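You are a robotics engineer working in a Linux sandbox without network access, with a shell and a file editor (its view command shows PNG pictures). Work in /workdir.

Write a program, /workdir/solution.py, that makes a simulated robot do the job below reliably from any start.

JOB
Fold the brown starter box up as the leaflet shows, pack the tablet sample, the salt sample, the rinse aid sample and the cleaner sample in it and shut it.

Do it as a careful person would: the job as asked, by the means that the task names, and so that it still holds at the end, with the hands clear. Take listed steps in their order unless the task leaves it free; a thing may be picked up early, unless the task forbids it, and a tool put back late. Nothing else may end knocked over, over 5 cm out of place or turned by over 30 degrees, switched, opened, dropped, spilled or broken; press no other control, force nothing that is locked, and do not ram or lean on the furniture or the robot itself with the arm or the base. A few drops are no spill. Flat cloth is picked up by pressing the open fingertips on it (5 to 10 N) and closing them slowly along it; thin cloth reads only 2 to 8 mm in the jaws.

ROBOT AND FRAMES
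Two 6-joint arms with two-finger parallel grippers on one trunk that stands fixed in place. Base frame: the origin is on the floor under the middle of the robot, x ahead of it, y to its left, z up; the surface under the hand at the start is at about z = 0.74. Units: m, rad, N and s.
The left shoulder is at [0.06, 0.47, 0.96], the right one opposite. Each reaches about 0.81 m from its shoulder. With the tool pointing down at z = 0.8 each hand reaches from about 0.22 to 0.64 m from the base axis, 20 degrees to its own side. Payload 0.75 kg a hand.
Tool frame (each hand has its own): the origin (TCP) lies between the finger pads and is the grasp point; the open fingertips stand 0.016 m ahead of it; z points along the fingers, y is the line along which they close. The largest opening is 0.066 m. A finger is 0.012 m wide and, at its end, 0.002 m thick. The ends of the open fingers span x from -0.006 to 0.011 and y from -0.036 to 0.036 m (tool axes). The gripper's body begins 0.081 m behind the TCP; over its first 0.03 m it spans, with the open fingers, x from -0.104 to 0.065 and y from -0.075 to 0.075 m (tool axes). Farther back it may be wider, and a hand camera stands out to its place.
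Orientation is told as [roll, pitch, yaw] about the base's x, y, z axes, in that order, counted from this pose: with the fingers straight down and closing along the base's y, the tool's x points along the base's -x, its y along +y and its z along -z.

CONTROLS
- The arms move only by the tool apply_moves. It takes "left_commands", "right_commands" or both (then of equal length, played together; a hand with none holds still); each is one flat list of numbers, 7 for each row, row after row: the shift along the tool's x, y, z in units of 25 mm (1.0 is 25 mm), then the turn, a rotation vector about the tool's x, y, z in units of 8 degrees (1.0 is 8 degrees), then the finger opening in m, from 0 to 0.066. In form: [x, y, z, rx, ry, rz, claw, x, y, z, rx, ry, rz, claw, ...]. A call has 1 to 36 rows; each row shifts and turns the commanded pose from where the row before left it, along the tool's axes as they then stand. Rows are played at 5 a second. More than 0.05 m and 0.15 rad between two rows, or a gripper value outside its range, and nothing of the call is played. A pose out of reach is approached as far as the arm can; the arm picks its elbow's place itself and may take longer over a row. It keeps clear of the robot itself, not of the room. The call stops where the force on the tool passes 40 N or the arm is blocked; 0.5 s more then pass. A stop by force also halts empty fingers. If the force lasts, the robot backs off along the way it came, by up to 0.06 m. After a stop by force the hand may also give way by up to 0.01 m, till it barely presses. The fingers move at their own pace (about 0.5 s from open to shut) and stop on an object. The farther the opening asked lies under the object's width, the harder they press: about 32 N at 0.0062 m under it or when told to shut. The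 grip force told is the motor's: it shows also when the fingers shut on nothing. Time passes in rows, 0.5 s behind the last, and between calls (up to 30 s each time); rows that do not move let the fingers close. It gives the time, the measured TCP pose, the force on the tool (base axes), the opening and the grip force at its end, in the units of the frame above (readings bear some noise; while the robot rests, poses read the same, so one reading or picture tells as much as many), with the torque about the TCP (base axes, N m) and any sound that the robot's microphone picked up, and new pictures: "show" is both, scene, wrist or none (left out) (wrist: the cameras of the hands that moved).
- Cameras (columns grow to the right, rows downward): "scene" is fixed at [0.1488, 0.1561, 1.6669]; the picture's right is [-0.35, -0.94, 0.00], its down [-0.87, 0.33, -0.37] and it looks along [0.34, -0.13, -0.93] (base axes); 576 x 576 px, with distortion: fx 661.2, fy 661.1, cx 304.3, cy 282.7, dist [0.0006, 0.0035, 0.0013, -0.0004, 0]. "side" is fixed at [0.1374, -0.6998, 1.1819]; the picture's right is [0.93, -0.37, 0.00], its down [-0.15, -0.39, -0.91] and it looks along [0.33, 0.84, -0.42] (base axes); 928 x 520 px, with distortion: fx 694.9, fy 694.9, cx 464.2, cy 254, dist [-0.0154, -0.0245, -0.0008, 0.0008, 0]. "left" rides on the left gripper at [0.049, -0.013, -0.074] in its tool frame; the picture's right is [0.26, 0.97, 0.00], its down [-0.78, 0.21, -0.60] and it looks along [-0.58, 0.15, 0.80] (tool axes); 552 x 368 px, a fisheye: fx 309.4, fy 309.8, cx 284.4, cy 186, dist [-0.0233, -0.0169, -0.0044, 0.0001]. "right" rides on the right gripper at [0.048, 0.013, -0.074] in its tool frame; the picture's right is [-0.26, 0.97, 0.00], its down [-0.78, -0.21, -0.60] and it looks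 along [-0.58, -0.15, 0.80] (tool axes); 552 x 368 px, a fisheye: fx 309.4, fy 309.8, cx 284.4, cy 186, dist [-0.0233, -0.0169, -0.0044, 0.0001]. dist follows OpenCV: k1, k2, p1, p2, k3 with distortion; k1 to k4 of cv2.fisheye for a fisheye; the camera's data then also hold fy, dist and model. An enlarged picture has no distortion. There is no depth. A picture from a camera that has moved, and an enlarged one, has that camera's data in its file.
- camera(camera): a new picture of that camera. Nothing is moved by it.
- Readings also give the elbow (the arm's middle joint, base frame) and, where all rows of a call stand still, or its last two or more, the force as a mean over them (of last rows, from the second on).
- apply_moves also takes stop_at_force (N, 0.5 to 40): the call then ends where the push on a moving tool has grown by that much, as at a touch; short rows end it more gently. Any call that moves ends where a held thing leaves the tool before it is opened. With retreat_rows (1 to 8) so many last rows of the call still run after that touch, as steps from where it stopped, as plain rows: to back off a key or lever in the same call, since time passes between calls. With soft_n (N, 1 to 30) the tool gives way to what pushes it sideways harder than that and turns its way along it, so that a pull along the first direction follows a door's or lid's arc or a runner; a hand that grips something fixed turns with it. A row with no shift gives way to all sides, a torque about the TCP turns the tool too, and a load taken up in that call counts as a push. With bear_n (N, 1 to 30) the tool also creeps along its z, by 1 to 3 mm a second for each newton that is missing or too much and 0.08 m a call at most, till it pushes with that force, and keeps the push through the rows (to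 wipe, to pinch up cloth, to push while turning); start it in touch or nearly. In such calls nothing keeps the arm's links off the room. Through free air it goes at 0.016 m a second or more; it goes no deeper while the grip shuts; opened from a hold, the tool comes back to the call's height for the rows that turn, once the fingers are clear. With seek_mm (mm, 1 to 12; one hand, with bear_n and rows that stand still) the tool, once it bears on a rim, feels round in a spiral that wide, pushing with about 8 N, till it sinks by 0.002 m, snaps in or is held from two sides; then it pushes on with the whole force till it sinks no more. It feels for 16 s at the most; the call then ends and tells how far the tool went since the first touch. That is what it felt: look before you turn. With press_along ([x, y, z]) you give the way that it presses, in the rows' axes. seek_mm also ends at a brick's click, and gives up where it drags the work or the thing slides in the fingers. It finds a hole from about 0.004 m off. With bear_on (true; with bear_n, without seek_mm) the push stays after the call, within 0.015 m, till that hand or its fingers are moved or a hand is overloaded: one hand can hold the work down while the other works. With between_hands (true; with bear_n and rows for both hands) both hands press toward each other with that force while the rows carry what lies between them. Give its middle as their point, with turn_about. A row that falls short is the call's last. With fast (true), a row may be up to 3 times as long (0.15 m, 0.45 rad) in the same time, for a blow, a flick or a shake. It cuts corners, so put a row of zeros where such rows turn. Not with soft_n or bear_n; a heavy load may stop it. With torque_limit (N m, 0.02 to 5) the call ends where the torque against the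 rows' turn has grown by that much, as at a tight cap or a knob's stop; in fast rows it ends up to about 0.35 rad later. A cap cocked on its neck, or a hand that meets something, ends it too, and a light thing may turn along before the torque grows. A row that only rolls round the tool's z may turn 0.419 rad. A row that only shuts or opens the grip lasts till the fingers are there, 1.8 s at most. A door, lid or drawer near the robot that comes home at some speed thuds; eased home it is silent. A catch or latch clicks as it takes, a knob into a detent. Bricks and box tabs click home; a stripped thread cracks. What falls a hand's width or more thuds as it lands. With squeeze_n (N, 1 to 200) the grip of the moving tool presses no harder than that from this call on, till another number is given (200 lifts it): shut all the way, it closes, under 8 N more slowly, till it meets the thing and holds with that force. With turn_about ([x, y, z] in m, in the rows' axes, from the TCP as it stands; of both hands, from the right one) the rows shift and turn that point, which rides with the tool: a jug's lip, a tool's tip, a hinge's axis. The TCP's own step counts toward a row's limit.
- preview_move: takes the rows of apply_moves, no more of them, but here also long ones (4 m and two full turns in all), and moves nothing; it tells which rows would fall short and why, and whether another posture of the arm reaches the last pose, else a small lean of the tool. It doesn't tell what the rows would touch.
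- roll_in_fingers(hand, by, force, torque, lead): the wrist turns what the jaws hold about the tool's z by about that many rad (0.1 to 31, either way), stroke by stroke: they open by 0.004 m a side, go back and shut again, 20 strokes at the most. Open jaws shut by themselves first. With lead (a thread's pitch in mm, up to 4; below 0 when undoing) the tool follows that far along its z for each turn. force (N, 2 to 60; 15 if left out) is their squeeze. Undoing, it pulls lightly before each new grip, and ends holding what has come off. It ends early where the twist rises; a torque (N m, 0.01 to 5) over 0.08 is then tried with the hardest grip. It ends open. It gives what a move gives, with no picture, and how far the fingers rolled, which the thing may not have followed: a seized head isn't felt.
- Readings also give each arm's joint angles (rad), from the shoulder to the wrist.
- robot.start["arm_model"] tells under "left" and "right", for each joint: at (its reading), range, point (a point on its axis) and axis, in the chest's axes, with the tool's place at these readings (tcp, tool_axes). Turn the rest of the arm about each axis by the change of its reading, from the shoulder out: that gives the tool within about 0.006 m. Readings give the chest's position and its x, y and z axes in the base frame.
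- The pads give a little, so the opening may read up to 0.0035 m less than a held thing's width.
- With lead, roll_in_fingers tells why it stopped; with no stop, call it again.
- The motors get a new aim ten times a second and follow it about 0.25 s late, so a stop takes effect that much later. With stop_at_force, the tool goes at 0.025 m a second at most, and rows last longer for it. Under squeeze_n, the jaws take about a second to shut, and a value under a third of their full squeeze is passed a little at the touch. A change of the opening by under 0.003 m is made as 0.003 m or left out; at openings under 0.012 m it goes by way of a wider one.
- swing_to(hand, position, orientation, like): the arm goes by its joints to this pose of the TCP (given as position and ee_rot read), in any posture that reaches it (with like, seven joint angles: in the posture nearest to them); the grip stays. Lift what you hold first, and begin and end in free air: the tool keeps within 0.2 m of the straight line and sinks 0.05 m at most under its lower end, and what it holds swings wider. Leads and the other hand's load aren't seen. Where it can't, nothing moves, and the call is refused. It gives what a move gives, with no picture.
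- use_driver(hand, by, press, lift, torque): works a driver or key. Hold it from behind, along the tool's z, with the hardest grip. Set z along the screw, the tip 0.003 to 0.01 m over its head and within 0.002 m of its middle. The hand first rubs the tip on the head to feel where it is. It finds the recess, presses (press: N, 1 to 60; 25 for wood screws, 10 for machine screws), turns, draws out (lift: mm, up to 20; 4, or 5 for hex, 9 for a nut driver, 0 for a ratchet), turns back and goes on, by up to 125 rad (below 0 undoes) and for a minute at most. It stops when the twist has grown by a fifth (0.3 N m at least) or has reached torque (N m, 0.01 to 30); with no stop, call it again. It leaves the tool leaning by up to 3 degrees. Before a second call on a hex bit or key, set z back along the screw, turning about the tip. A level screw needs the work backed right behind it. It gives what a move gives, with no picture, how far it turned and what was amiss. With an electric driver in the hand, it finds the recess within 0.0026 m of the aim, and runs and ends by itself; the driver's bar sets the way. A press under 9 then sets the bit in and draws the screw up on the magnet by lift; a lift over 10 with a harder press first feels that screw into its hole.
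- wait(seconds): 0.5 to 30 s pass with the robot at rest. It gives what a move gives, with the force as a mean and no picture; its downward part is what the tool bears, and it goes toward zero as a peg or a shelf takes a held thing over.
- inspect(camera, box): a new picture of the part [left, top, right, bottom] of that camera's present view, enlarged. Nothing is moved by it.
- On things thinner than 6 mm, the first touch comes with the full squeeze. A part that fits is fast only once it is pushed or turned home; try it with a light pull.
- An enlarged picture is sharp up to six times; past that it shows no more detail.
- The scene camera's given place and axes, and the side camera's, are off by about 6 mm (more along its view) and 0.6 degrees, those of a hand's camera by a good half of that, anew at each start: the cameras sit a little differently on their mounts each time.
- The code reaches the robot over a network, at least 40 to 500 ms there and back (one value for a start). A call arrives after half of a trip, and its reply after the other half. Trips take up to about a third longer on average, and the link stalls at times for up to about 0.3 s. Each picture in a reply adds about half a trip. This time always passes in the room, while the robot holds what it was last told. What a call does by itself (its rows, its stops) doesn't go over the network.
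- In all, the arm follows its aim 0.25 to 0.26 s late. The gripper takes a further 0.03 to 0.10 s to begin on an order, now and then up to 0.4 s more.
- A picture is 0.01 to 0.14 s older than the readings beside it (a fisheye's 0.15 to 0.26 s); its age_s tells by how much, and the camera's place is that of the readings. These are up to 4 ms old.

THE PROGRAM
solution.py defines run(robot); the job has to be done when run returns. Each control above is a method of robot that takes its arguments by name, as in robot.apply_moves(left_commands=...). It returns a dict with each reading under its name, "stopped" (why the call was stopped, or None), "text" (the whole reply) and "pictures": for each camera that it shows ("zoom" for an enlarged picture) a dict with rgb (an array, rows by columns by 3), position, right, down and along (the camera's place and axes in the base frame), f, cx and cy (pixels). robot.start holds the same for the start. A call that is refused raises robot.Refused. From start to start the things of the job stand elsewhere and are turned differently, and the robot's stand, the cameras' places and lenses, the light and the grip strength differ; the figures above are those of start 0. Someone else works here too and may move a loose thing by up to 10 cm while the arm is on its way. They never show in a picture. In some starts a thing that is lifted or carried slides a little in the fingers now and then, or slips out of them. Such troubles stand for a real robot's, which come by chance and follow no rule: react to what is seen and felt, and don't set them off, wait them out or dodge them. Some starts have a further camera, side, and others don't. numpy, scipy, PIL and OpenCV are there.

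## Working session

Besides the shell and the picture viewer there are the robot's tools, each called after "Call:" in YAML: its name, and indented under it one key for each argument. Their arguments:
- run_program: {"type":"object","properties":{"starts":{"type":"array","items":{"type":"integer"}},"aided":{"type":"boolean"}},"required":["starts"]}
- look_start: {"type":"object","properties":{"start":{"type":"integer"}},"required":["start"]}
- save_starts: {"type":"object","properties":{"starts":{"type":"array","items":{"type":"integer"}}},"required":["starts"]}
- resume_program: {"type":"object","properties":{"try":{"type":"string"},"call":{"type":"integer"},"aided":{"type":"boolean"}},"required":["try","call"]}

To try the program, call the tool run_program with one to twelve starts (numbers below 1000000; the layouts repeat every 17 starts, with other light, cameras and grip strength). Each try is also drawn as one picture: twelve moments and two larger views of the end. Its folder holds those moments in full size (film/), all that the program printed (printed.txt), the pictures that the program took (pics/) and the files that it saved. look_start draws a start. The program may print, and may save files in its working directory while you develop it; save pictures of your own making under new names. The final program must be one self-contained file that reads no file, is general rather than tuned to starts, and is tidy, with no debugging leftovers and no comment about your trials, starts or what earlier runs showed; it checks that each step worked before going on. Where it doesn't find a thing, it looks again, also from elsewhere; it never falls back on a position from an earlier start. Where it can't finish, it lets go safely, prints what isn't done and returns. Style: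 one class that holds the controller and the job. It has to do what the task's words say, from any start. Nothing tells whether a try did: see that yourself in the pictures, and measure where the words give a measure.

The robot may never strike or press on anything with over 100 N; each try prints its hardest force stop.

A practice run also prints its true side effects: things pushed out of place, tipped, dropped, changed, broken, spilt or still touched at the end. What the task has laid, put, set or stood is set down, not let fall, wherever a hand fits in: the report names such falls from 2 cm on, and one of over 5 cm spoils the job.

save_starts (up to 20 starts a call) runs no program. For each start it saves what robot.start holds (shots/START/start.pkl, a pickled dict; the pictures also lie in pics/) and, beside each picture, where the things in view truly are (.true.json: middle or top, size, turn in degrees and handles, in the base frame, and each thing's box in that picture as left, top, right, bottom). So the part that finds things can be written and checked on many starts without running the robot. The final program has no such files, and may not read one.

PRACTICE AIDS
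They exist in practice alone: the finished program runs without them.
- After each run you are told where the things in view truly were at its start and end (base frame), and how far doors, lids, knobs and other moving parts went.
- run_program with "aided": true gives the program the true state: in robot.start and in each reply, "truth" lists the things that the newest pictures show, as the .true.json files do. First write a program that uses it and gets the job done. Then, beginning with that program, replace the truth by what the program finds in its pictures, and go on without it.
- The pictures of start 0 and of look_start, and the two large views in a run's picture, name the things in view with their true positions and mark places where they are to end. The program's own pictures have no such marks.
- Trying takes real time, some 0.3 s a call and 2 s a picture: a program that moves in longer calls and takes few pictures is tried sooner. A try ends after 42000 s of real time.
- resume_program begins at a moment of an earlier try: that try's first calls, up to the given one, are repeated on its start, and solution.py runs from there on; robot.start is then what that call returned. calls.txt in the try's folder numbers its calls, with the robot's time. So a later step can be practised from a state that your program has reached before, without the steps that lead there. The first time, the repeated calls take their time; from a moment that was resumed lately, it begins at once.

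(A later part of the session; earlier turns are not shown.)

View /workdir/view/a.png

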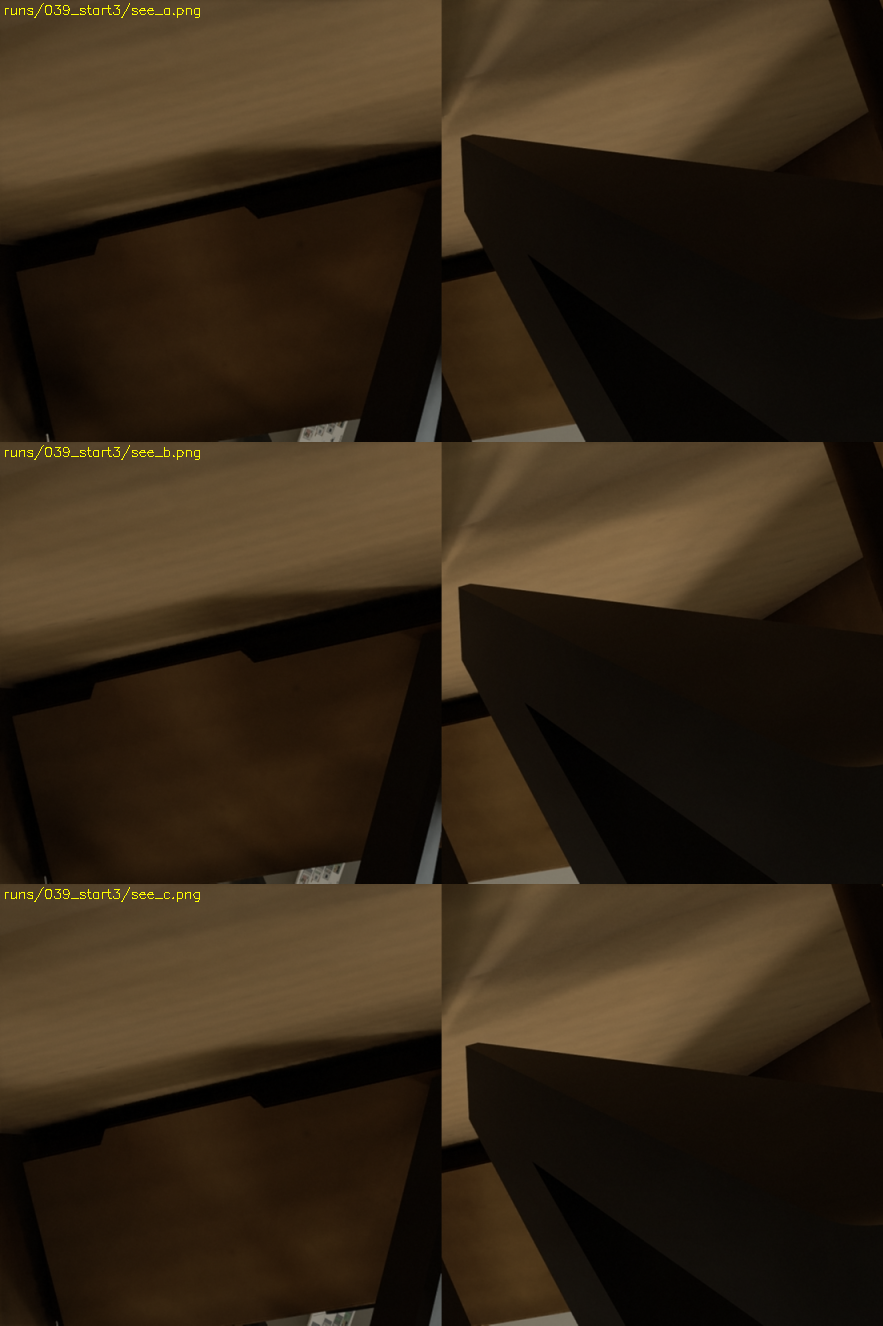

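```bash
cd /workdir; wc -l src/* dev/* exp/*.py; cat src/10_head.py src/20_arm.py
```

```text
     155 src/10_head.py
     195 src/20_arm.py
     129 src/25_plan.py
     347 src/30_vision.py
     219 src/40_fold.py
      77 dev/devlib.py
  988660 dev/fits.pkl
      27 dev/kin.py
       2 dev/last.sh
      38 dev/lib0.py
      19 dev/lib1.py
       9 dev/mk.py
      17 dev/mont.py
      16 dev/off.py
      29 dev/rect.py
      11 dev/t.py
      38 dev/t2.py
      35 dev/t3.py
      30 dev/t4.py
      72 dev/vis.py
      10 exp/f1.py
       7 exp/f2.py
      10 exp/f3.py
      13 exp/f4.py
      18 exp/f5.py
      29 exp/lib_a.py
  990212 total
"""Fold the starter box, pack the four samples and shut it."""
import cv2
import numpy as np
from scipy.spatial import ConvexHull
from scipy.spatial.transform import Rotation

MM = 0.001
DEG = np.pi / 180
TABLE = 0.74
HANDS = ("left", "right")
OTHER = {"left": "right", "right": "left"}
SIDE = {"left": 1, "right": -1}
OPEN = 0.066
UP = np.array([0.0, 0.0, 1.0])
FREE = np.zeros(3)
HOVER = 0.11

# Arm: link lengths, joint limits and the behaviour of the servos.
SHOULDER = {hand: np.array([0.06, 0.47 * SIDE[hand], 0.96]) for hand in HANDS}
UPPER_ARM = np.array([0.05955, 0.0, 0.3])
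FOREARM = 0.3
WRIST = 0.1998
JOINT_LOW = np.array([-2.0, -1.2, 0.42, -1.9, 0.2, -2.9])
JOINT_HIGH = np.array([2.0, 1.17, 2.7, 1.9, 2.05, 2.9])
EASY_LOW = np.array([-110, -60, 42, -100, 22, -150]) * DEG
EASY_HIGH = np.array([110, 60, 150, 100, 112, 150]) * DEG
TRUNK_FRONT, TRUNK_TOP = 0.172, 0.895
READ_SIGNS = {"left": np.array([-1, 1, 1, -1, 1, -1]), "right": np.ones(6)}
FRICTION_BAND = np.array([0.09, 0.78, 0.36, 0.14, 0.18, 0.14]) * DEG
SAG = np.array([0.0, 0.144, 0.13, 0.4, 0.4, 0.0]) * DEG
STIFFNESS = np.array([43.0, 130.0, 227.0, 10.4, 37.0, 10.4])
TOOL_DOWN = np.diag([-1.0, 1.0, -1.0])
FLANGE = np.array([[0.0, 0.0, 1.0], [0.0, 1.0, 0.0], [-1.0, 0.0, 0.0]])

# Hand, in tool axes (mm). A finger is given for the +y side of a shut hand.
FINGERTIP = np.array([2.6, 0.0, 16.5]) * MM
FINGER = np.array([
    [7.4, 0.5, 17.0], [-2.1, 0.5, 16.2], [7.4, 1.6, 17.0], [-2.1, 1.6, 16.2],
    [16.5, 5.0, -28], [15, 26, -28], [-19, 5, -28], [-19, 26, -28],
    [27, 6, -42], [27, 26, -42], [27, 7, -60], [27, 26, -60],
    [-33, 7, -64], [-33, 26, -64], [12, 7, -81], [12, 26, -81], [-26, 7, -81], [-26, 26, -81]]) * MM
FINGER_OUTLINE = [((7.4, 1.6, 17.0), (12.0, 16.6, -10.0)), ((7.4, 0.6, 17.0), (-2.1, 0.5, 16.2)),
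                  ((-2.1, 0.5, 16.2), (-13.5, 3.5, -13.8))]
FINGER_FACES = ConvexHull(FINGER).equations
HAND_BLOCKS = np.array([((-30, -75, -109), (16, 75, -81)), ((-33, -40, -109), (30, 40, -100)),
                        ((40, -27, -96), (66, 27, -70)), ((-104, -24, -158), (-52, 24, -104)),
                        ((-55, -22, -150), (22, 22, -105)), ((-42, -32, -215), (22, 32, -145))]) * MM

# The blank, lying flat (mm): x across, y from the front wall to the lid, z up from the card's middle.
CARD = 3.0
PANELS = {
    "base": (None, None, None, [(-91.5, -71.5), (91.5, -71.5), (91.5, 71.5), (-91.5, 71.5)], ""),
    "front": ("base", (0, -71.5), (-1, 0), [(-91.5, -116.5), (91.5, -116.5), (91.5, -71.5), (-91.5, -71.5)], "13"),
    "top": ("front", (0, -116.5), (-1, 0), [(-88.5, -123.5), (88.5, -123.5), (88.5, -116.5), (-88.5, -116.5)], "13"),
    "inner": ("top", (0, -123.5), (-1, 0),
              [(-88.5, -123.5), (-85.5, -165.5), (-68, -165.5), (-65, -168.5), (-35, -168.5), (-32, -165.5),
               (32, -165.5), (35, -168.5), (65, -168.5), (68, -165.5), (85.5, -165.5), (88.5, -123.5)], "013579a"),
    "back": ("base", (0, 71.5), (1, 0), [(-91.5, 71.5), (91.5, 71.5), (91.5, 116.5), (-91.5, 116.5)], "13"),
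    "lid": ("back", (0, 116.5), (1, 0), [(-87, 116.5), (87, 116.5), (87, 249.5), (-87, 249.5)], ""),
    "flap": ("lid", (0, 249.5), (1, 0), [(-82, 249.5), (82, 249.5), (70, 286), (-70, 286)], "123"),
}
for sign, mark in ((1, "+"), (-1, "-")):
    for name, parent, pivot, axis, corners, cuts in (
            ("side", "base", (91.5, 0), (0, -1), [(91.5, -68), (136.5, -68), (136.5, 68), (91.5, 68)], "1"),
            ("ear", "side" + mark, (115, -68), (-1, 0),
             [(94, -68), (94, -126), (124.5, -126), (134.7, -105.5), (134.7, -68)], "0123"),
            ("rear", "side" + mark, (115, 68), (1, 0),
             [(135, 68), (135, 100.5), (124.5, 121), (94.3, 121), (94.3, 68)], "0123"),
            ("wing", "lid", (87, 183), (0, -1),
             [(87, 243), (87, 124), (95, 125.5), (103, 130.5), (110, 138), (117, 148.5), (124.5, 164), (124.5, 229)],
             "1234567")):
        PANELS[name + mark] = (parent, (sign * pivot[0], pivot[1]), (axis[0], sign * axis[1]),
                               [(sign * x, y) for x, y in corners], cuts)
FOLDS = [name for name in PANELS if name != "base"]

# Where each unknown sits in the vector that the pictures refine, and how well it is known beforehand.
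SLOTS = {"left": slice(0, 12), "right": slice(12, 24), "scene": slice(24, 30), "box": slice(30, 33)}
SLOTS.update({name: slice(33 + i, 34 + i) for i, name in enumerate(FOLDS)})
ARM_SPREAD = np.r_[np.array([1.2, 1.2, 1.2, 3, 2.5, 3]) * DEG, [4 * MM] * 3, [0.4 * DEG] * 3]
SPREAD = np.r_[ARM_SPREAD, ARM_SPREAD, [8 * MM] * 3, [0.7 * DEG] * 3, 0.05, 0.05, 0.3, [0.5] * len(FOLDS)]


def turn(vector):
    angle = np.sqrt(vector[0] ** 2 + vector[1] ** 2 + vector[2] ** 2)
    if angle < 1e-12:
        return np.eye(3)
    x, y, z = np.asarray(vector) / angle
    cross = np.array([[0, -z, y], [z, 0, -x], [-y, x, 0]])
    return np.eye(3) + np.sin(angle) * cross + (1 - np.cos(angle)) * cross @ cross


def turn_vector(matrix):
    return Rotation.from_matrix(matrix).as_rotvec()


def about_x(angle):
    c, s = np.cos(angle), np.sin(angle)
    return np.array([[1, 0, 0], [0, c, -s], [0, s, c]])


def about_y(angle):
    c, s = np.cos(angle), np.sin(angle)
    return np.array([[c, 0, s], [0, 1, 0], [-s, 0, c]])


def about_z(angle):
    c, s = np.cos(angle), np.sin(angle)
    return np.array([[c, -s, 0], [s, c, 0], [0, 0, 1]])


def unit(vector):
    vector = np.asarray(vector, float)
    return vector / (np.linalg.norm(vector, axis=-1, keepdims=True) + 1e-12)


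def wrap(angle):
    return (angle + np.pi) % (2 * np.pi) - np.pi


def attitude(heading, tilt, roll=0.0):
    """Tool axes for fingers that lean by tilt toward heading and are rolled about themselves (degrees)."""
    return about_z(heading * DEG) @ about_y(-tilt * DEG) @ TOOL_DOWN @ about_z(roll * DEG)


def straddling(inward, tilt, lean, flip):
    """Tool axes for jaws that close across a crease. The fingers point inward by tilt and along it by lean."""
    z = inward * np.sin(tilt * DEG) - UP * np.cos(tilt * DEG)
    y = (inward * np.cos(tilt * DEG) + UP * np.sin(tilt * DEG)) * flip
    return np.stack([np.cross(y, z), y, z], 1) @ about_y(-lean * DEG)


class Setback(Exception):
    """A step did not come out as it should."""


class StarterBoxJob:
    def __init__(self, robot):
        self.robot = robot
        self.reply = robot.start
        self.scene_camera = robot.start["pictures"]["scene"]
        self.estimate = np.zeros(len(SPREAD))
        self.sent = {hand: self.read_pose(hand) for hand in HANDS}
        self.aim = {hand: self.read_joints(hand) for hand in HANDS}
        self.heading = {hand: np.zeros(6) for hand in HANDS}
        self.trim = {hand: np.zeros(6) for hand in HANDS}
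        self.push = {hand: np.zeros(3) for hand in HANDS}
        self.width = {hand: OPEN for hand in HANDS}
        self.mount = {}
        for hand in HANDS:
            place, axes = self.given_camera(robot.start["pictures"][hand])
            tcp, tool = self.read_pose(hand)
            self.mount[hand] = tool.T @ (place - tcp), tool.T @ axes
        self.edges = self.cut_edges()

        self.grids = self.panel_grids()
    # ------------------------------------------------------------------ arm model

    @staticmethod
    def chain(hand, q):
        """TCP, tool axes, elbow and wrist for six joint angles."""
        axes = about_z(q[0]) @ about_y(q[1])
        elbow = SHOULDER[hand] + axes @ UPPER_ARM
        axes = axes @ about_y(q[2] - np.pi / 2)
        wrist = elbow + FOREARM * axes[:, 0]
        axes = axes @ about_x(q[3]) @ about_y(q[4]) @ about_x(q[5])
        return wrist + WRIST * axes[:, 0], axes @ FLANGE, elbow, wrist

    @staticmethod
    def solve(hand, tcp, tool):
        """Joint angles for a tool pose; the arm is stretched toward a pose that is out of reach."""
        reach = tcp - WRIST * tool[:, 2] - SHOULDER[hand]
        upper, lean = np.linalg.norm(UPPER_ARM), np.arctan2(UPPER_ARM[2], UPPER_ARM[0])
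        span = min(np.linalg.norm(reach), upper + FOREARM - 1e-6)
        rise = np.arctan2(reach[2], np.hypot(reach[0], reach[1]))
        rise += np.arccos((upper ** 2 + span ** 2 - FOREARM ** 2) / (2 * upper * span))
        bend = np.arccos((upper ** 2 + FOREARM ** 2 - span ** 2) / (2 * upper * FOREARM))
        q = [np.arctan2(reach[1], reach[0]), lean - rise, 1.5 * np.pi - bend - lean]
        rest = (about_z(q[0]) @ about_y(q[1] + q[2] - np.pi / 2)).T @ tool @ FLANGE.T
        return np.array(q + [np.arctan2(rest[1, 0], -rest[2, 0]), np.arccos(np.clip(rest[0, 0], -1, 1)),
                             np.arctan2(rest[0, 1], rest[0, 2])])

    def joint_axes(self, hand, q):
        """The direction of each joint's axis and a point on it."""
        _, tool, elbow, wrist = self.chain(hand, q)
        level = about_z(q[0])[:, 1]
        forearm = unit(wrist - elbow)
        directions = np.array([[0, 0, 1], level, level, forearm, turn(forearm * q[3]) @ level, tool[:, 2]])
        return directions, np.array([SHOULDER[hand], SHOULDER[hand], elbow, wrist, wrist, wrist])

    def tip_jacobian(self, hand, q):
        tcp, tool, _, _ = self.chain(hand, q)
        directions, points = self.joint_axes(hand, q)
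        return np.cross(directions, tcp + tool @ FINGERTIP - points).T

    def weight_torque(self, hand, q):
        tcp, tool, elbow, wrist = self.chain(hand, q)
        directions, points = self.joint_axes(hand, q)
        torque = np.zeros(6)
        for mass, centre, joints in ((0.8, 0.75 * elbow + 0.25 * SHOULDER[hand], 2), (0.75, (elbow + wrist) / 2, 3),
                                     (0.1, wrist, 3), (0.75, tcp + tool @ [-0.01, 0, -0.11], 6)):
            torque[:joints] -= 9.81 * mass * np.cross(directions, centre - points)[:joints, 2]
        return torque

    def read_pose(self, hand):
        angles = self.reply[hand + "_ee_rot"]
        return np.array(self.reply[hand + "_position"]), Rotation.from_euler("xyz", angles).as_matrix() @ TOOL_DOWN

    def read_joints(self, hand):
        return self.solve(hand, *self.read_pose(hand))

    def joints(self, hand):
        """The true joint angles: the readings with the calibrated offsets."""
        return self.read_joints(hand) + self.estimate[SLOTS[hand]][:6]

    def tip(self, hand, finger=0, q=None, width=None):
        """Where the middle of the fingertips is (finger 0), or the tip of the finger on the -y or +y side."""
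        tcp, tool, _, _ = self.chain(hand, self.joints(hand) if q is None else q)
        width = self.reply[hand + "_width"] if width is None else width
        return tcp + tool @ (FINGERTIP + [0, finger * width / 2, 0])

    def posture(self, hand, point, tool, finger=0, width=0.0):
        """Joint angles that put a fingertip at a point."""
        return self.solve(hand, point - tool @ (FINGERTIP + [0, finger * width / 2, 0]), tool)

    @staticmethod
    def in_range(q):
        return bool(np.all(q > JOINT_LOW) and np.all(q < JOINT_HIGH))

    def hand_parts(self, width):
        """The hand as convex parts in tool axes: the two fingers first."""
        parts = [(FINGER + [0, width / 2, 0]) * [1, side, 1] for side in (-1, 1)]
        for low, high in HAND_BLOCKS:
            parts.append(np.array(np.meshgrid(*zip(low, high))).reshape(3, -1).T)
        return parts

    def arm_parts(self, hand, q, width):
        tcp, tool, elbow, wrist = self.chain(hand, q)
        parts = [tcp + part @ tool.T for part in self.hand_parts(width)]
        corners = np.vstack([np.eye(3), -np.eye(3)]) * 0.042
        for a, b in ((wrist, elbow), (elbow, SHOULDER[hand])):
            parts.append(np.vstack([a + corners, b + corners]))
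        return parts

    # ------------------------------------------------------------------ motion

    def command_pose(self, hand, q, push):
        """The pose to ask for, so that the soft joints end up at q and press with the force push."""
        step = q - self.aim[hand]
        self.heading[hand] = np.clip(self.heading[hand] + step / (0.04 * DEG), -1, 1)
        self.aim[hand], self.push[hand] = q, push
        lead = FRICTION_BAND * self.heading[hand] - SAG * self.weight_torque(hand, q) + self.trim[hand]
        lead += self.tip_jacobian(hand, q).T @ push / STIFFNESS
        return self.chain(hand, q - self.estimate[SLOTS[hand]][:6] + lead)[:2]

    def play(self, tracks, **options):
        """Play rows of (joints, opening, push) for one hand or both; tell whether all were played."""
        count = max(len(track) for track in tracks.values())
        batch = {hand: [] for hand in tracks}
        for index in range(count):
            goals = {}
            for hand, track in tracks.items():
                q, self.width[hand], push = track[min(index, len(track) - 1)]
                goals[hand] = self.command_pose(hand, q, push)
            pieces = 1 + int(max(max(np.linalg.norm(goal[0] - self.sent[hand][0]) / 0.048,
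                                     np.linalg.norm(turn_vector(self.sent[hand][1].T @ goal[1])) / 0.145)
                                 for hand, goal in goals.items()))
            for hand, (place, axes) in goals.items():
                shift = (place - self.sent[hand][0]) / pieces
                swing = turn_vector(self.sent[hand][1].T @ axes) / pieces
                for piece in range(pieces):
                    before = self.sent[hand][1] @ turn(swing * piece)
                    batch[hand].append([*(before.T @ shift / 0.025), *(swing / (8 * DEG)), self.width[hand]])
                self.sent[hand] = place, axes
        total = len(next(iter(batch.values())))
        size = -(-total // -(-total // 36))
        for first in range(0, total, size):
            commands = {hand + "_commands": [float(v) for row in rows[first:first + size] for v in row]
                        for hand, rows in batch.items()}
            self.reply = self.robot.apply_moves(**commands, **options)
            if self.reply["stopped"] or "out of reach" in self.reply["text"]:
                for hand in tracks:
                    self.start_afresh(hand)
                return False
        return True

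    def start_afresh(self, hand):
        """After a stop, the robot holds the hand where it has got to."""
        q = self.read_joints(hand)
        self.sent[hand] = self.chain(hand, q - SAG * self.weight_torque(hand, q))[:2]
        self.aim[hand] = self.joints(hand)
        self.heading[hand], self.trim[hand], self.push[hand] = np.zeros(6), np.zeros(6), np.zeros(3)

    def swing(self, hand, q):
        """Go to a posture straight through joint space."""
        self.trim[hand] = np.zeros(6)
        place, axes = self.command_pose(hand, q, np.zeros(3))
        angles = Rotation.from_matrix(axes @ TOOL_DOWN).as_euler("xyz")
        self.reply = self.robot.swing_to(hand=hand, position=place.tolist(), orientation=angles.tolist(),
                                         like=np.insert(q * READ_SIGNS[hand], 2, 0.0).tolist())
        self.sent[hand] = place, axes

    def set_width(self, hand, width, **options):
        if width != self.width[hand]:
            self.play({hand: [(self.aim[hand], width, self.push[hand])]}, **options)

    def line_track(self, hand, stops, step=0.01, finger=0, start=None):
        """Rows along which a fingertip runs straight from stop to stop: (point, tool axes, opening, push)."""
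        q, width, push = start or (self.aim[hand], self.width[hand], self.push[hand])
        here, tool = self.tip(hand, finger, q, width), self.chain(hand, q)[1]
        track = []
        for point, axes, opening, force in stops:
            swing = turn_vector(tool.T @ axes)
            count = 1 + int(max(np.linalg.norm(point - here) / step, np.linalg.norm(swing) / min(0.13, 12 * step),
                                abs(opening - width) / (2 * step) if finger else 0))
            for share in np.linspace(0, 1, count + 1)[1:]:
                gap = width + (opening - width) * share if finger else opening
                q = self.posture(hand, here + (point - here) * share, tool @ turn(swing * share), finger, gap)
                track.append((q, gap, push + (np.asarray(force, float) - push) * share))
            here, tool, width, push = point, axes, opening, np.asarray(force, float)
        return track

    def glide(self, hand, point, tool=None, width=None, push=(0, 0, 0), step=0.01, finger=0, **options):
        tool = self.chain(hand, self.aim[hand])[1] if tool is None else tool
        width = self.width[hand] if width is None else width
        track = self.line_track(hand, [(np.asarray(point, float), tool, width, push)], step, finger)
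        return self.play({hand: track}, **options)

    def settle(self, hand, tolerance=0.8 * MM, tries=3):
        """In free air, work off what the servos still miss of the aim."""
        for _ in range(tries):
            if np.linalg.norm(self.tip(hand) - self.tip(hand, q=self.aim[hand])) < tolerance:
                return
            miss = self.aim[hand] - self.joints(hand)
            moving = np.abs(miss) > np.array([0.04, 0.04, 0.05, 0.25, 0.1, 0.5]) * DEG
            turned = moving & (miss * self.heading[hand] <= 0)
            self.heading[hand] = np.where(moving, np.sign(miss), self.heading[hand])
            self.trim[hand] = self.trim[hand] + np.where(moving, np.where(turned, 0.5, 0.9) * miss, 0)
            self.play({hand: [(self.aim[hand], self.width[hand], self.push[hand])]})

    def parked(self, hand):
        return self.posture(hand, np.array([0.30, 0.43 * SIDE[hand], 0.95]), attitude(-20 * SIDE[hand], 5))

    def felt(self, hand):
        """The force that the fingertip exerts, from how far the soft joints give way."""
        q = self.read_joints(hand)
        give = self.solve(hand, *self.sent[hand]) - q + SAG * self.weight_torque(hand, q)
        weights = 1 / (FRICTION_BAND + 0.05 * DEG)
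        slope = self.tip_jacobian(hand, q).T / STIFFNESS[:, None]
        return np.linalg.lstsq(slope * weights[:, None], give * weights, rcond=None)[0]
```

```bash
cd /workdir; cat src/25_plan.py src/40_fold.py
```

```text
    def trace(self, hand, stops, finger=0, step=0.005, most=5.0, extra=FREE):
        """Lead a fingertip from stop to stop against a load; what it lags is made up by a push of at most so many N."""
        for point, tool, width, push in stops:
            self.glide(hand, point, tool, width, push + extra, step, finger)
            slope = self.tip_jacobian(hand, self.aim[hand])
            lag = point - self.tip(hand, finger, width=width)
            extra = extra + 0.7 * np.linalg.solve(slope / STIFFNESS @ slope.T, lag)
            extra = extra * min(1.0, most / (np.linalg.norm(extra) + 1e-9))
        return extra

    def come_down(self, hand, stop, finger=0):
        """Swing to above a stop and lower the fingertip to it."""
        point, tool, width, _ = stop
        above = np.r_[point[:2], max(point[2] + 0.03, TABLE + HOVER)]
        self.set_width(hand, width)
        self.swing(hand, self.posture(hand, above, tool, finger, width))
        self.glide(hand, point, tool, finger=finger, step=0.012)

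    def withdraw(self, hand, way=FREE):
        """Ease the push, then leave by a shift and upward, and park."""
        tool, width = self.chain(hand, self.aim[hand])[1], self.width[hand]
        here = self.tip(hand, 0, self.aim[hand], width)
        clear = here + way + UP * 0.004
        above = np.r_[clear[:2], max(clear[2] + 0.03, TABLE + HOVER)]
        track = [(self.aim[hand], width, self.push[hand] * share) for share in (0.5, 0.0)]
        track += self.line_track(hand, [(clear, tool, width, FREE), (above, tool, width, FREE)], 0.012, start=track[-1])
        self.play({hand: track})
        self.park(hand)

    def park(self, hand):
        self.swing(hand, self.parked(hand))

    # ------------------------------------------------------------------ keeping clear

    @staticmethod
    def panel_grids():
        """Points all over each panel."""
        grids = {}
        for name, (_, _, _, corners, _) in PANELS.items():
            corners = np.array(corners, np.float32)
            spans = [np.linspace(low, high, 2 + int((high - low) / 8)) for low, high in zip(corners.min(0), corners.max(0))]
            grids[name] = np.array([(x, y, 0) for x in spans[0] for y in spans[1]
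                                    if cv2.pointPolygonTest(corners, (float(x), float(y)), True) > -0.5]) * MM
        return grids

    def card_points(self, skip=()):
        """Points on those panels that stand up from the table."""
        points = np.vstack([shift + self.grids[name] @ axes.T
                            for name, (shift, axes) in self.panel_frames().items() if name not in skip])
        return points[points[:, 2] > TABLE + 0.007]

    def arm_points(self, hand, poses):
        """Points all over an arm in some poses of (joints, opening)."""
        shares = np.array([0.0, 0.25, 0.5])[:, None, None, None]
        points = np.vstack([(part[:, None] * shares + part * (1 - shares)).reshape(-1, 3)
                            for q, width in poses for part in self.arm_parts(hand, q, width)[:-1]])
        return np.unique(np.round(points / 0.008), axis=0) * 0.008

    def gap(self, hand, q, width, points):
        """About how far a hand is from the nearest of some points."""
        tcp, tool, _, _ = self.chain(hand, q)
        local = (points - tcp) @ tool
        local = local[np.linalg.norm(local + [0, 0, 0.1], axis=1) < 0.16]
        if not len(local):
            return 0.04
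        local[:, 1] = np.abs(local[:, 1])
        fingers = ((local - [0, width / 2, 0]) @ FINGER_FACES[:, :3].T + FINGER_FACES[:, 3]).max(1).min()
        blocks = np.maximum(HAND_BLOCKS[:, 0] - local[:, None], local[:, None] - HAND_BLOCKS[:, 1]).max(2).min()
        return min(fingers, blocks)

    def crowding(self, hand, q, width, card, arm):
        """By how many mm a hand lacks room from the table, the trunk, points on the card and points on the other arm."""
        tcp, tool, _, _ = self.chain(hand, q)
        body = tcp + np.vstack([part[4:] if len(part) > 8 else part for part in self.hand_parts(width)]) @ tool.T
        lacks = [TABLE + 0.012 - body[:, 2].min(),
                 0.008 + np.minimum(TRUNK_FRONT - body[:, 0], TRUNK_TOP - body[:, 2]).max(),
                 0.006 - self.gap(hand, q, width, card), 0.022 - self.gap(hand, q, width, arm)]
        return np.maximum(lacks, 0) / MM

    @staticmethod
    def strain(q):
        """By how many degrees joints come too near their ends."""
        excess = np.maximum(np.maximum(EASY_LOW - q, q - EASY_HIGH), 0).sum() / DEG
        return excess + excess ** 2 / 10

    def choose(self, hand, options, card=None, arm=None):
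        """Of options (cost, finger, stops), the one that the arm reaches best and with room to spare, and its poses."""
        card, arm = (np.zeros((0, 3)) if points is None else points for points in (card, arm))
        rated = []
        for cost, finger, stops in options:
            keys = [stops[i] for i in np.unique(np.linspace(0, len(stops) - 1, 5).round().astype(int))]
            poses = [(self.posture(hand, point, tool, finger, width), width) for point, tool, width, _ in keys]
            cost += np.abs(np.diff([q for q, _ in poses], axis=0)).max(initial=0) // 2 * 100
            rated.append((cost + max(self.strain(q) for q, _ in poses), finger, stops, poses))
        best = (np.inf,)
        for cost, finger, stops, poses in sorted(rated, key=lambda entry: entry[0]):
            if cost >= best[0]:
                break
            lacks = np.max([self.crowding(hand, q, width, card, arm) for q, width in poses], 0)
            if cost + 2 * lacks.sum() < best[0]:
                best = cost + 2 * lacks.sum(), finger, stops, poses, lacks
        self.note_choice(hand, *best)
        return best[1:4]

    def note_choice(self, hand, cost, finger, stops, poses, lacks):
        pass

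    def bearing(self, hand, point):
        """The heading from a shoulder to a point, in degrees."""
        return np.arctan2(*(point - SHOULDER[hand])[1::-1]) / DEG

    def hold_down(self, hand, spots, poses, force=13.0, skip=()):
        """Press the card on the table with both open fingertips, clear of the other hand in the given poses."""
        options = []
        for cost, spot in spots:
            point = self.on_box(*spot, CARD)
            for veer in range(-90, 91, 15):
                for tilt in range(0, 46, 5):
                    tool = attitude(self.bearing(hand, point) + veer, tilt)
                    corner = UP * abs(tool[2] @ [4.8, 0, 0.4]) * MM
                    options += [(cost + abs(veer) / 30 + abs(tilt - 20) / 10 + (OPEN - width) * 60, 0,
                                 [(point + corner, tool, width, FREE)]) for width in (OPEN, 0.035, 0.01)]
        _, stops, _ = self.choose(hand, options, self.card_points(skip), self.arm_points(OTHER[hand], poses))
        point, tool, width, _ = stops[0]
        self.come_down(hand, (point + UP * 0.008, tool, width, FREE))
        self.settle(hand, 1.5 * MM)
        self.play({hand: [(self.posture(hand, point + UP * height, tool), width, -UP * force * share)
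                          for height, share in ((0.004, 0), (0.001, 0), (0, 0.15), (0, 0.4), (0, 0.7), (0, 1))]})

    # ------------------------------------------------------------------ folding

    def near(self):
        """The sign of the box's x on the side toward the robot."""
        return 1 if np.cos(self.yaw()) < 0 else -1

    def front_hand(self):
        return "left" if self.near() > 0 else "right"

    def lid_hand(self):
        return OTHER[self.front_hand()]

    def angle(self, name):
        return self.estimate[SLOTS[name]][0] / DEG

    def crease(self, name, along):
        """A point on a panel's crease, with the level direction from the panel toward it."""
        _, pivot, axis, _, _ = PANELS[name]
        spot = np.where(np.array(axis) == 0, pivot, along)
        return self.on_box(*spot, CARD / 2), about_z(self.yaw()) @ np.array([-axis[1], axis[0], 0.0]) * -1

    def drag(self, goal, spots):
        """Slide the box to a place (x, y, yaw) with one shut fingertip of each hand."""
        start = self.estimate[SLOTS["box"]].copy()
        change = np.r_[goal[:2] - start[:2], wrap(goal[2] - start[2])]
        press, tools, poses = -UP * 3.0, {}, {hand: [(self.aim[hand], 0.0)] for hand in HANDS}

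        def at(share, spot):
            x, y, yaw = start + change * share
            return np.array([x, y, TABLE]) + about_z(yaw) @ np.array([*spot, CARD + 0.5]) * MM

        for hand, spot in spots.items():
            options = [(abs(tilt - 15) / 10 + abs(roll) / 45, 0,
                        [(at(share, spot), attitude(self.bearing(hand, at(0.5, spot)), tilt, roll), 0.0, FREE)
                         for share in (0, 1)]) for tilt in range(5, 41, 5) for roll in range(-90, 91, 45)]
            arm = self.arm_points(OTHER[hand], poses[OTHER[hand]][:1])
            _, stops, poses[hand] = self.choose(hand, options, None, arm)
            point, tools[hand], _, _ = stops[0]
            self.come_down(hand, (point + UP * 0.008, tools[hand], 0.0, FREE))
            self.settle(hand, 1.5 * MM)
            self.play({hand: self.line_track(hand, [(point + UP * 0.002, tools[hand], 0.0, FREE),
                                                    (point, tools[hand], 0.0, press)], 0.003)})
        offset = {hand: (self.tip(hand) - at(0, spot)) * [1, 1, 0] for hand, spot in spots.items()}
        count = 2 + int(max(np.linalg.norm(at(1, spot) - at(0, spot)) for spot in spots.values()) / 0.005)
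        self.play({hand: [(self.posture(hand, at(share, spot) + offset[hand], tools[hand]), 0.0, press)
                          for share in np.linspace(0, 1, count)[1:]] for hand, spot in spots.items()})
        for _ in range(3):
            miss = {hand: (at(1, spot) + offset[hand] - self.tip(hand)) * [1, 1, 0] for hand, spot in spots.items()}
            if max(np.linalg.norm(value) for value in miss.values()) < 0.003:
                break
            self.play({hand: self.line_track(hand, [(self.tip(hand, 0, self.aim[hand]) + miss[hand], tools[hand], 0.0,
                                                     press)], 0.003) for hand in spots})
        self.play({hand: self.line_track(hand, [(self.tip(hand), tools[hand], 0.0, press)], 0.004) for hand in spots})
        for hand in spots:
            self.withdraw(hand)
        self.estimate[SLOTS["box"]] = start + change

    def crack(self, hand, name, along, length, most=30, harder=0.0):
        """Break a flat panel's crease: with one fingertip pressed down inside it, squeeze the panel's edge and tip up."""
        hinge, inward = self.crease(name, along)
        inside = min(OPEN - length - 0.006, 0.017)
        options = []
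        for flip in (1, -1):
            for lean in range(-18, 19, 2):
                slant = np.arcsin(straddling(inward, 0, lean, flip)[2] @ unit([4.8, 0, 0.4])) / DEG
                if -13 < slant < 1:
                    pivot = hinge + inward * inside + UP * (CARD / 2 - 4.8 * np.sin(slant * DEG)) * MM
                    options.append((abs(slant + 5) / 8, flip,
                                    [(pivot, straddling(inward, tilt, lean, flip), OPEN - 0.005, FREE) for tilt in (0, -most)]))
        finger, stops, _ = self.choose(hand, options, self.card_points(self.carried("front") + [name]))
        pivot, level = stops[0][:2]

        def row(height, tip_up, width, press, order=None):
            tool = turn(np.cross(UP, inward) * tip_up * DEG) @ level
            return self.posture(hand, pivot + UP * height * MM, tool, finger, width), order or width, -UP * press

        self.come_down(hand, (pivot + UP * 0.01, turn(np.cross(UP, inward) * -5 * DEG) @ level, OPEN, FREE), finger)
        self.settle(hand)
        width, press = length + inside - 0.002, 9.0
        track = [row(6, -5, OPEN, 0), row(4, -5, OPEN, 0.5), row(2.7, -5, OPEN, 1.5)]
        track += [row(2.5, -5, gap, 1.5) for gap in np.linspace(OPEN, width, 4)[1:]]
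        track += [row(1, -4, width, 3), row(0, -3.5, width, 6), row(0, -3.3, width, press)]
        going = self.play({hand: track}, squeeze_n=9 + harder)
        width = self.reply[hand + "_width"]
        going = going and self.play({hand: [row(0, -3.3, width - less * MM, press, width - 0.012) for less in (1, 1.5, 2, 2)]})
        goal = press + harder + (7 if inward @ (pivot - SHOULDER[hand]) < 0 else 0)
        tipped = -3.3
        for tip_up in range(0, most + 1, 6):
            if not going:
                break
            width = self.reply[hand + "_width"]
            going = self.play({hand: [row(0, tipped + (tip_up - tipped) * share, width, press + (goal - press) * share,
                                          width - 0.01) for share in (0.25, 0.5, 0.75, 1)]})
            going &= self.reply[hand + "_width"] > width - 0.004 or self.reply[hand + "_grip_force"] > 1.5
            self.note_crack(hand, tip_up, goal)
            tipped, press = tip_up, goal
            goal = np.clip(press + (27 - np.linalg.norm(self.reply[hand + "_contact_force"])) * 0.4, 8, 20)
        if going:
            self.reply = self.robot.wait(seconds=2.5)
        if self.push[hand].any():
            self.play({hand: [row(0, tipped, width, 9, width - 0.01), row(0, tipped, min(width + 0.005, OPEN), 5),
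                              row(0, 0.8 * tipped, min(width + 0.01, OPEN), 2.5), row(1, 0.6 * tipped, OPEN, 0),
                              row(3, 0.4 * tipped, OPEN, 0), row(6, 0.2 * tipped, OPEN, 0), row(12, 0, OPEN, 0)]})
        self.set_width(hand, OPEN)
        self.withdraw(hand)
        return going

    def note_crack(self, hand, tip_up, goal):
        pass

    @staticmethod
    def swept(inward, angle):
        """Along a panel that is folded by an angle, and the way that it moves on."""
        c, s = np.cos(angle * DEG), np.sin(angle * DEG)
        return UP * s - inward * c, UP * c + inward * s

    def lifting_stops(self, hinge, inward, edge, tool, width):
        """Stops at which the flat of the outer finger takes a raised edge along till its panel is steep."""
        reach = edge - hinge
        length, first = np.linalg.norm(reach), np.arctan2(reach[2], -reach @ inward) / DEG
        down = unit(tool[:, 2] - np.cross(inward, UP) * (np.cross(inward, UP) @ tool[:, 2]))
        below = min(0.013, (edge[2] - TABLE - 0.002 - abs(tool[2] @ [0.0048, 0, 0.0004])) / -down[2])
        stops = [(edge + down * below - inward * 0.008, tool, width, FREE)]
        for angle in (first, *np.arange(first + 12, 65, 18), max(72, first + 5)):
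            outward, forward = self.swept(inward, angle)
            bite = np.interp(angle, (20, 60), (4.5, 1.0))
            stops.append((hinge + outward * length + down * below, tool, width, forward * (angle > first) * 1.5 - outward * bite))
        return stops

    def fold_over(self, hand, name, along, edge, peak, spots, dwell=8.0, width=0.03):
        """Lift a cracked panel by its edge and press it far over, for it to stand up when it has sprung back."""
        hinge, inward = self.crease(name, along)
        radius, options = np.linalg.norm(edge - hinge) - 0.012, []
        for flip in (1, -1):
            for tilt in (28, 22, 16, 10):
                for lean in range(-40, 41, 4):
                    stops = self.lifting_stops(hinge, inward, edge, straddling(inward, tilt, lean, flip), width)
                    for angle in (*np.arange(95, peak - 5, 22), peak, peak):
                        outward, forward = self.swept(inward, angle)
                        stops.append((hinge + outward * radius - forward * 0.003,
                                      straddling(inward, min(tilt, 15), lean, flip), width, forward * 0.07 / radius))
                    options.append(((28 - tilt) / 3 + abs(lean) / 12, -flip, stops))
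        finger, stops, poses = self.choose(hand, options, self.card_points(self.carried(name)))
        self.hold_down(OTHER[hand], spots, poses)
        self.come_down(hand, stops[0], finger)
        self.settle(hand)
        self.glide(hand, *stops[1], 0.003, finger)
        self.trace(hand, stops[2:], finger, 0.004)
        self.reply = self.robot.wait(seconds=dwell)
        self.withdraw(hand, UP * 0.025 - inward * 0.02)
        self.withdraw(OTHER[hand])

    def carried(self, name):
        """A panel and all that hang on it."""
        return [name] + [other for child in FOLDS if PANELS[child][0] == name for other in self.carried(child)]

    def on_panel(self, name, x, y):
        shift, axes = self.panel_frames()[name]
        return shift + axes @ [x * MM, y * MM, 0]

    def fold_ear(self, hand, name, spots, peak=135, dwell=4.0):
        """Turn an ear far round into the box. It is pushed low down, lest its side wall give way instead."""
        sign, end = (1 if name.endswith("+") else -1), (-1 if name.startswith("ear") else 1)
        shift, axes = self.panel_frames()[PANELS[name][0]]
        outward, along = about_z(self.yaw()) @ [sign, 0, 0], about_z(self.yaw()) @ [0, end, 0]

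        def stop(angle, way, flip, width, force):
            c, s = np.cos(angle * DEG), np.sin(angle * DEG)
            forward = axes @ [0, -end * s, c]
            point = shift + axes @ np.array([sign * 100, end * (68 + 44 * c), 44 * s]) * MM - forward * 0.002
            point[2] = max(point[2], TABLE + 0.011)
            y = unit(np.cross(way, np.cross(UP, forward))) * flip
            return point, np.stack([np.cross(y, way), y, way], 1), width, forward * force

        first, options = self.angle(name), []
        for out in (6, 10, 14):
            for lean in (15, 20, 25, 30, 35):
                way = unit(-UP - outward * np.tan(out * DEG) - along * np.tan(lean * DEG))
                for flip in (1, -1):
                    stops = [stop(first - 16, way, flip, 0.04, 0), stop(first, way, flip, 0.025, 0.3)]
                    stops += [stop(angle, way, flip, 0.016, 0.8) for angle in (*np.linspace(first, peak, 7)[1:], peak)]
                    finger = -1 if stops[1][1][:, 1] @ outward < 0 else 1
                    options.append((abs(out - 10) / 3 + abs(lean - 25) / 5, finger, stops))
        finger, stops, poses = self.choose(hand, options, self.card_points([name, PANELS[name][0]]))
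        self.hold_down(OTHER[hand], spots, poses)
        self.come_down(hand, stops[0], finger)
        self.trace(hand, stops[1:], finger, most=3.0)
        self.reply = self.robot.wait(seconds=dwell)
        self.glide(hand, *stops[-4][:2], width=0.02, finger=finger)
        self.withdraw(hand, -stops[-4][1][:, 2] * 0.04)
        self.withdraw(OTHER[hand])

    def roll_front(self, spots):
        """Roll the wall top and the inner wall over the ears, and squeeze the tabs into their slots.

        The back of the inner finger does the rolling, while the outer finger comes to lie against the front wall."""
        hand, inward = self.front_hand(), self.crease("front", 0)[1]
        _, y, z = self.in_box(self.on_panel("inner", 0, -165.5))
        way = [(y - 20, z - 12, 28, 48, 0, 0), (-98, 74, 28, 48, 1, 0), (-78, 77, 28, 48, 1.5, 0), (-62, 78, 28, 48, 2, 0),
               (-48, 73, 28, 48, 2, -1), (-39, 63, 25, 46, 1, -2), (-35.5, 50, 20, 41, 0.5, -3), (-35, 40, 14, 39.5, 0, -3),
               (-36.5, 31, 8, 37, 0, -2.5), (-39.5, 22, 2, 34, 0, -2), (-43.5, 16, -3, 31, 0, -1), (-47.5, 13, -5, 28, 0, 0)]
        options = [(abs(lean) / 12, flip,
                    [(self.on_box(0, y, z), straddling(inward, tilt, lean, flip), width * MM, inward * on + UP * up)
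                     for y, z, tilt, width, on, up in way]) for flip in (1, -1) for lean in range(-18, 19, 6)]
        finger, stops, poses = self.choose(hand, options, self.card_points(self.carried("front")))
        self.hold_down(OTHER[hand], spots, poses)
        self.come_down(hand, stops[0], finger)
        self.play({hand: [(self.aim[hand], stops[0][2], FREE)]}, squeeze_n=200)
        self.trace(hand, stops[1:], finger)
        level = turn(np.cross(inward, UP) * 5 * DEG) @ stops[-1][1]

        def inside(y, z, tilt, width, push):
            return self.on_box(0, y, z), turn(np.cross(inward, UP) * tilt * DEG) @ level, width, push[0] * inward + push[1] * UP

        self.clamp(hand, -finger, inside)
        self.set_width(hand, 0.03)
        self.withdraw(hand)
        self.withdraw(OTHER[hand])
```

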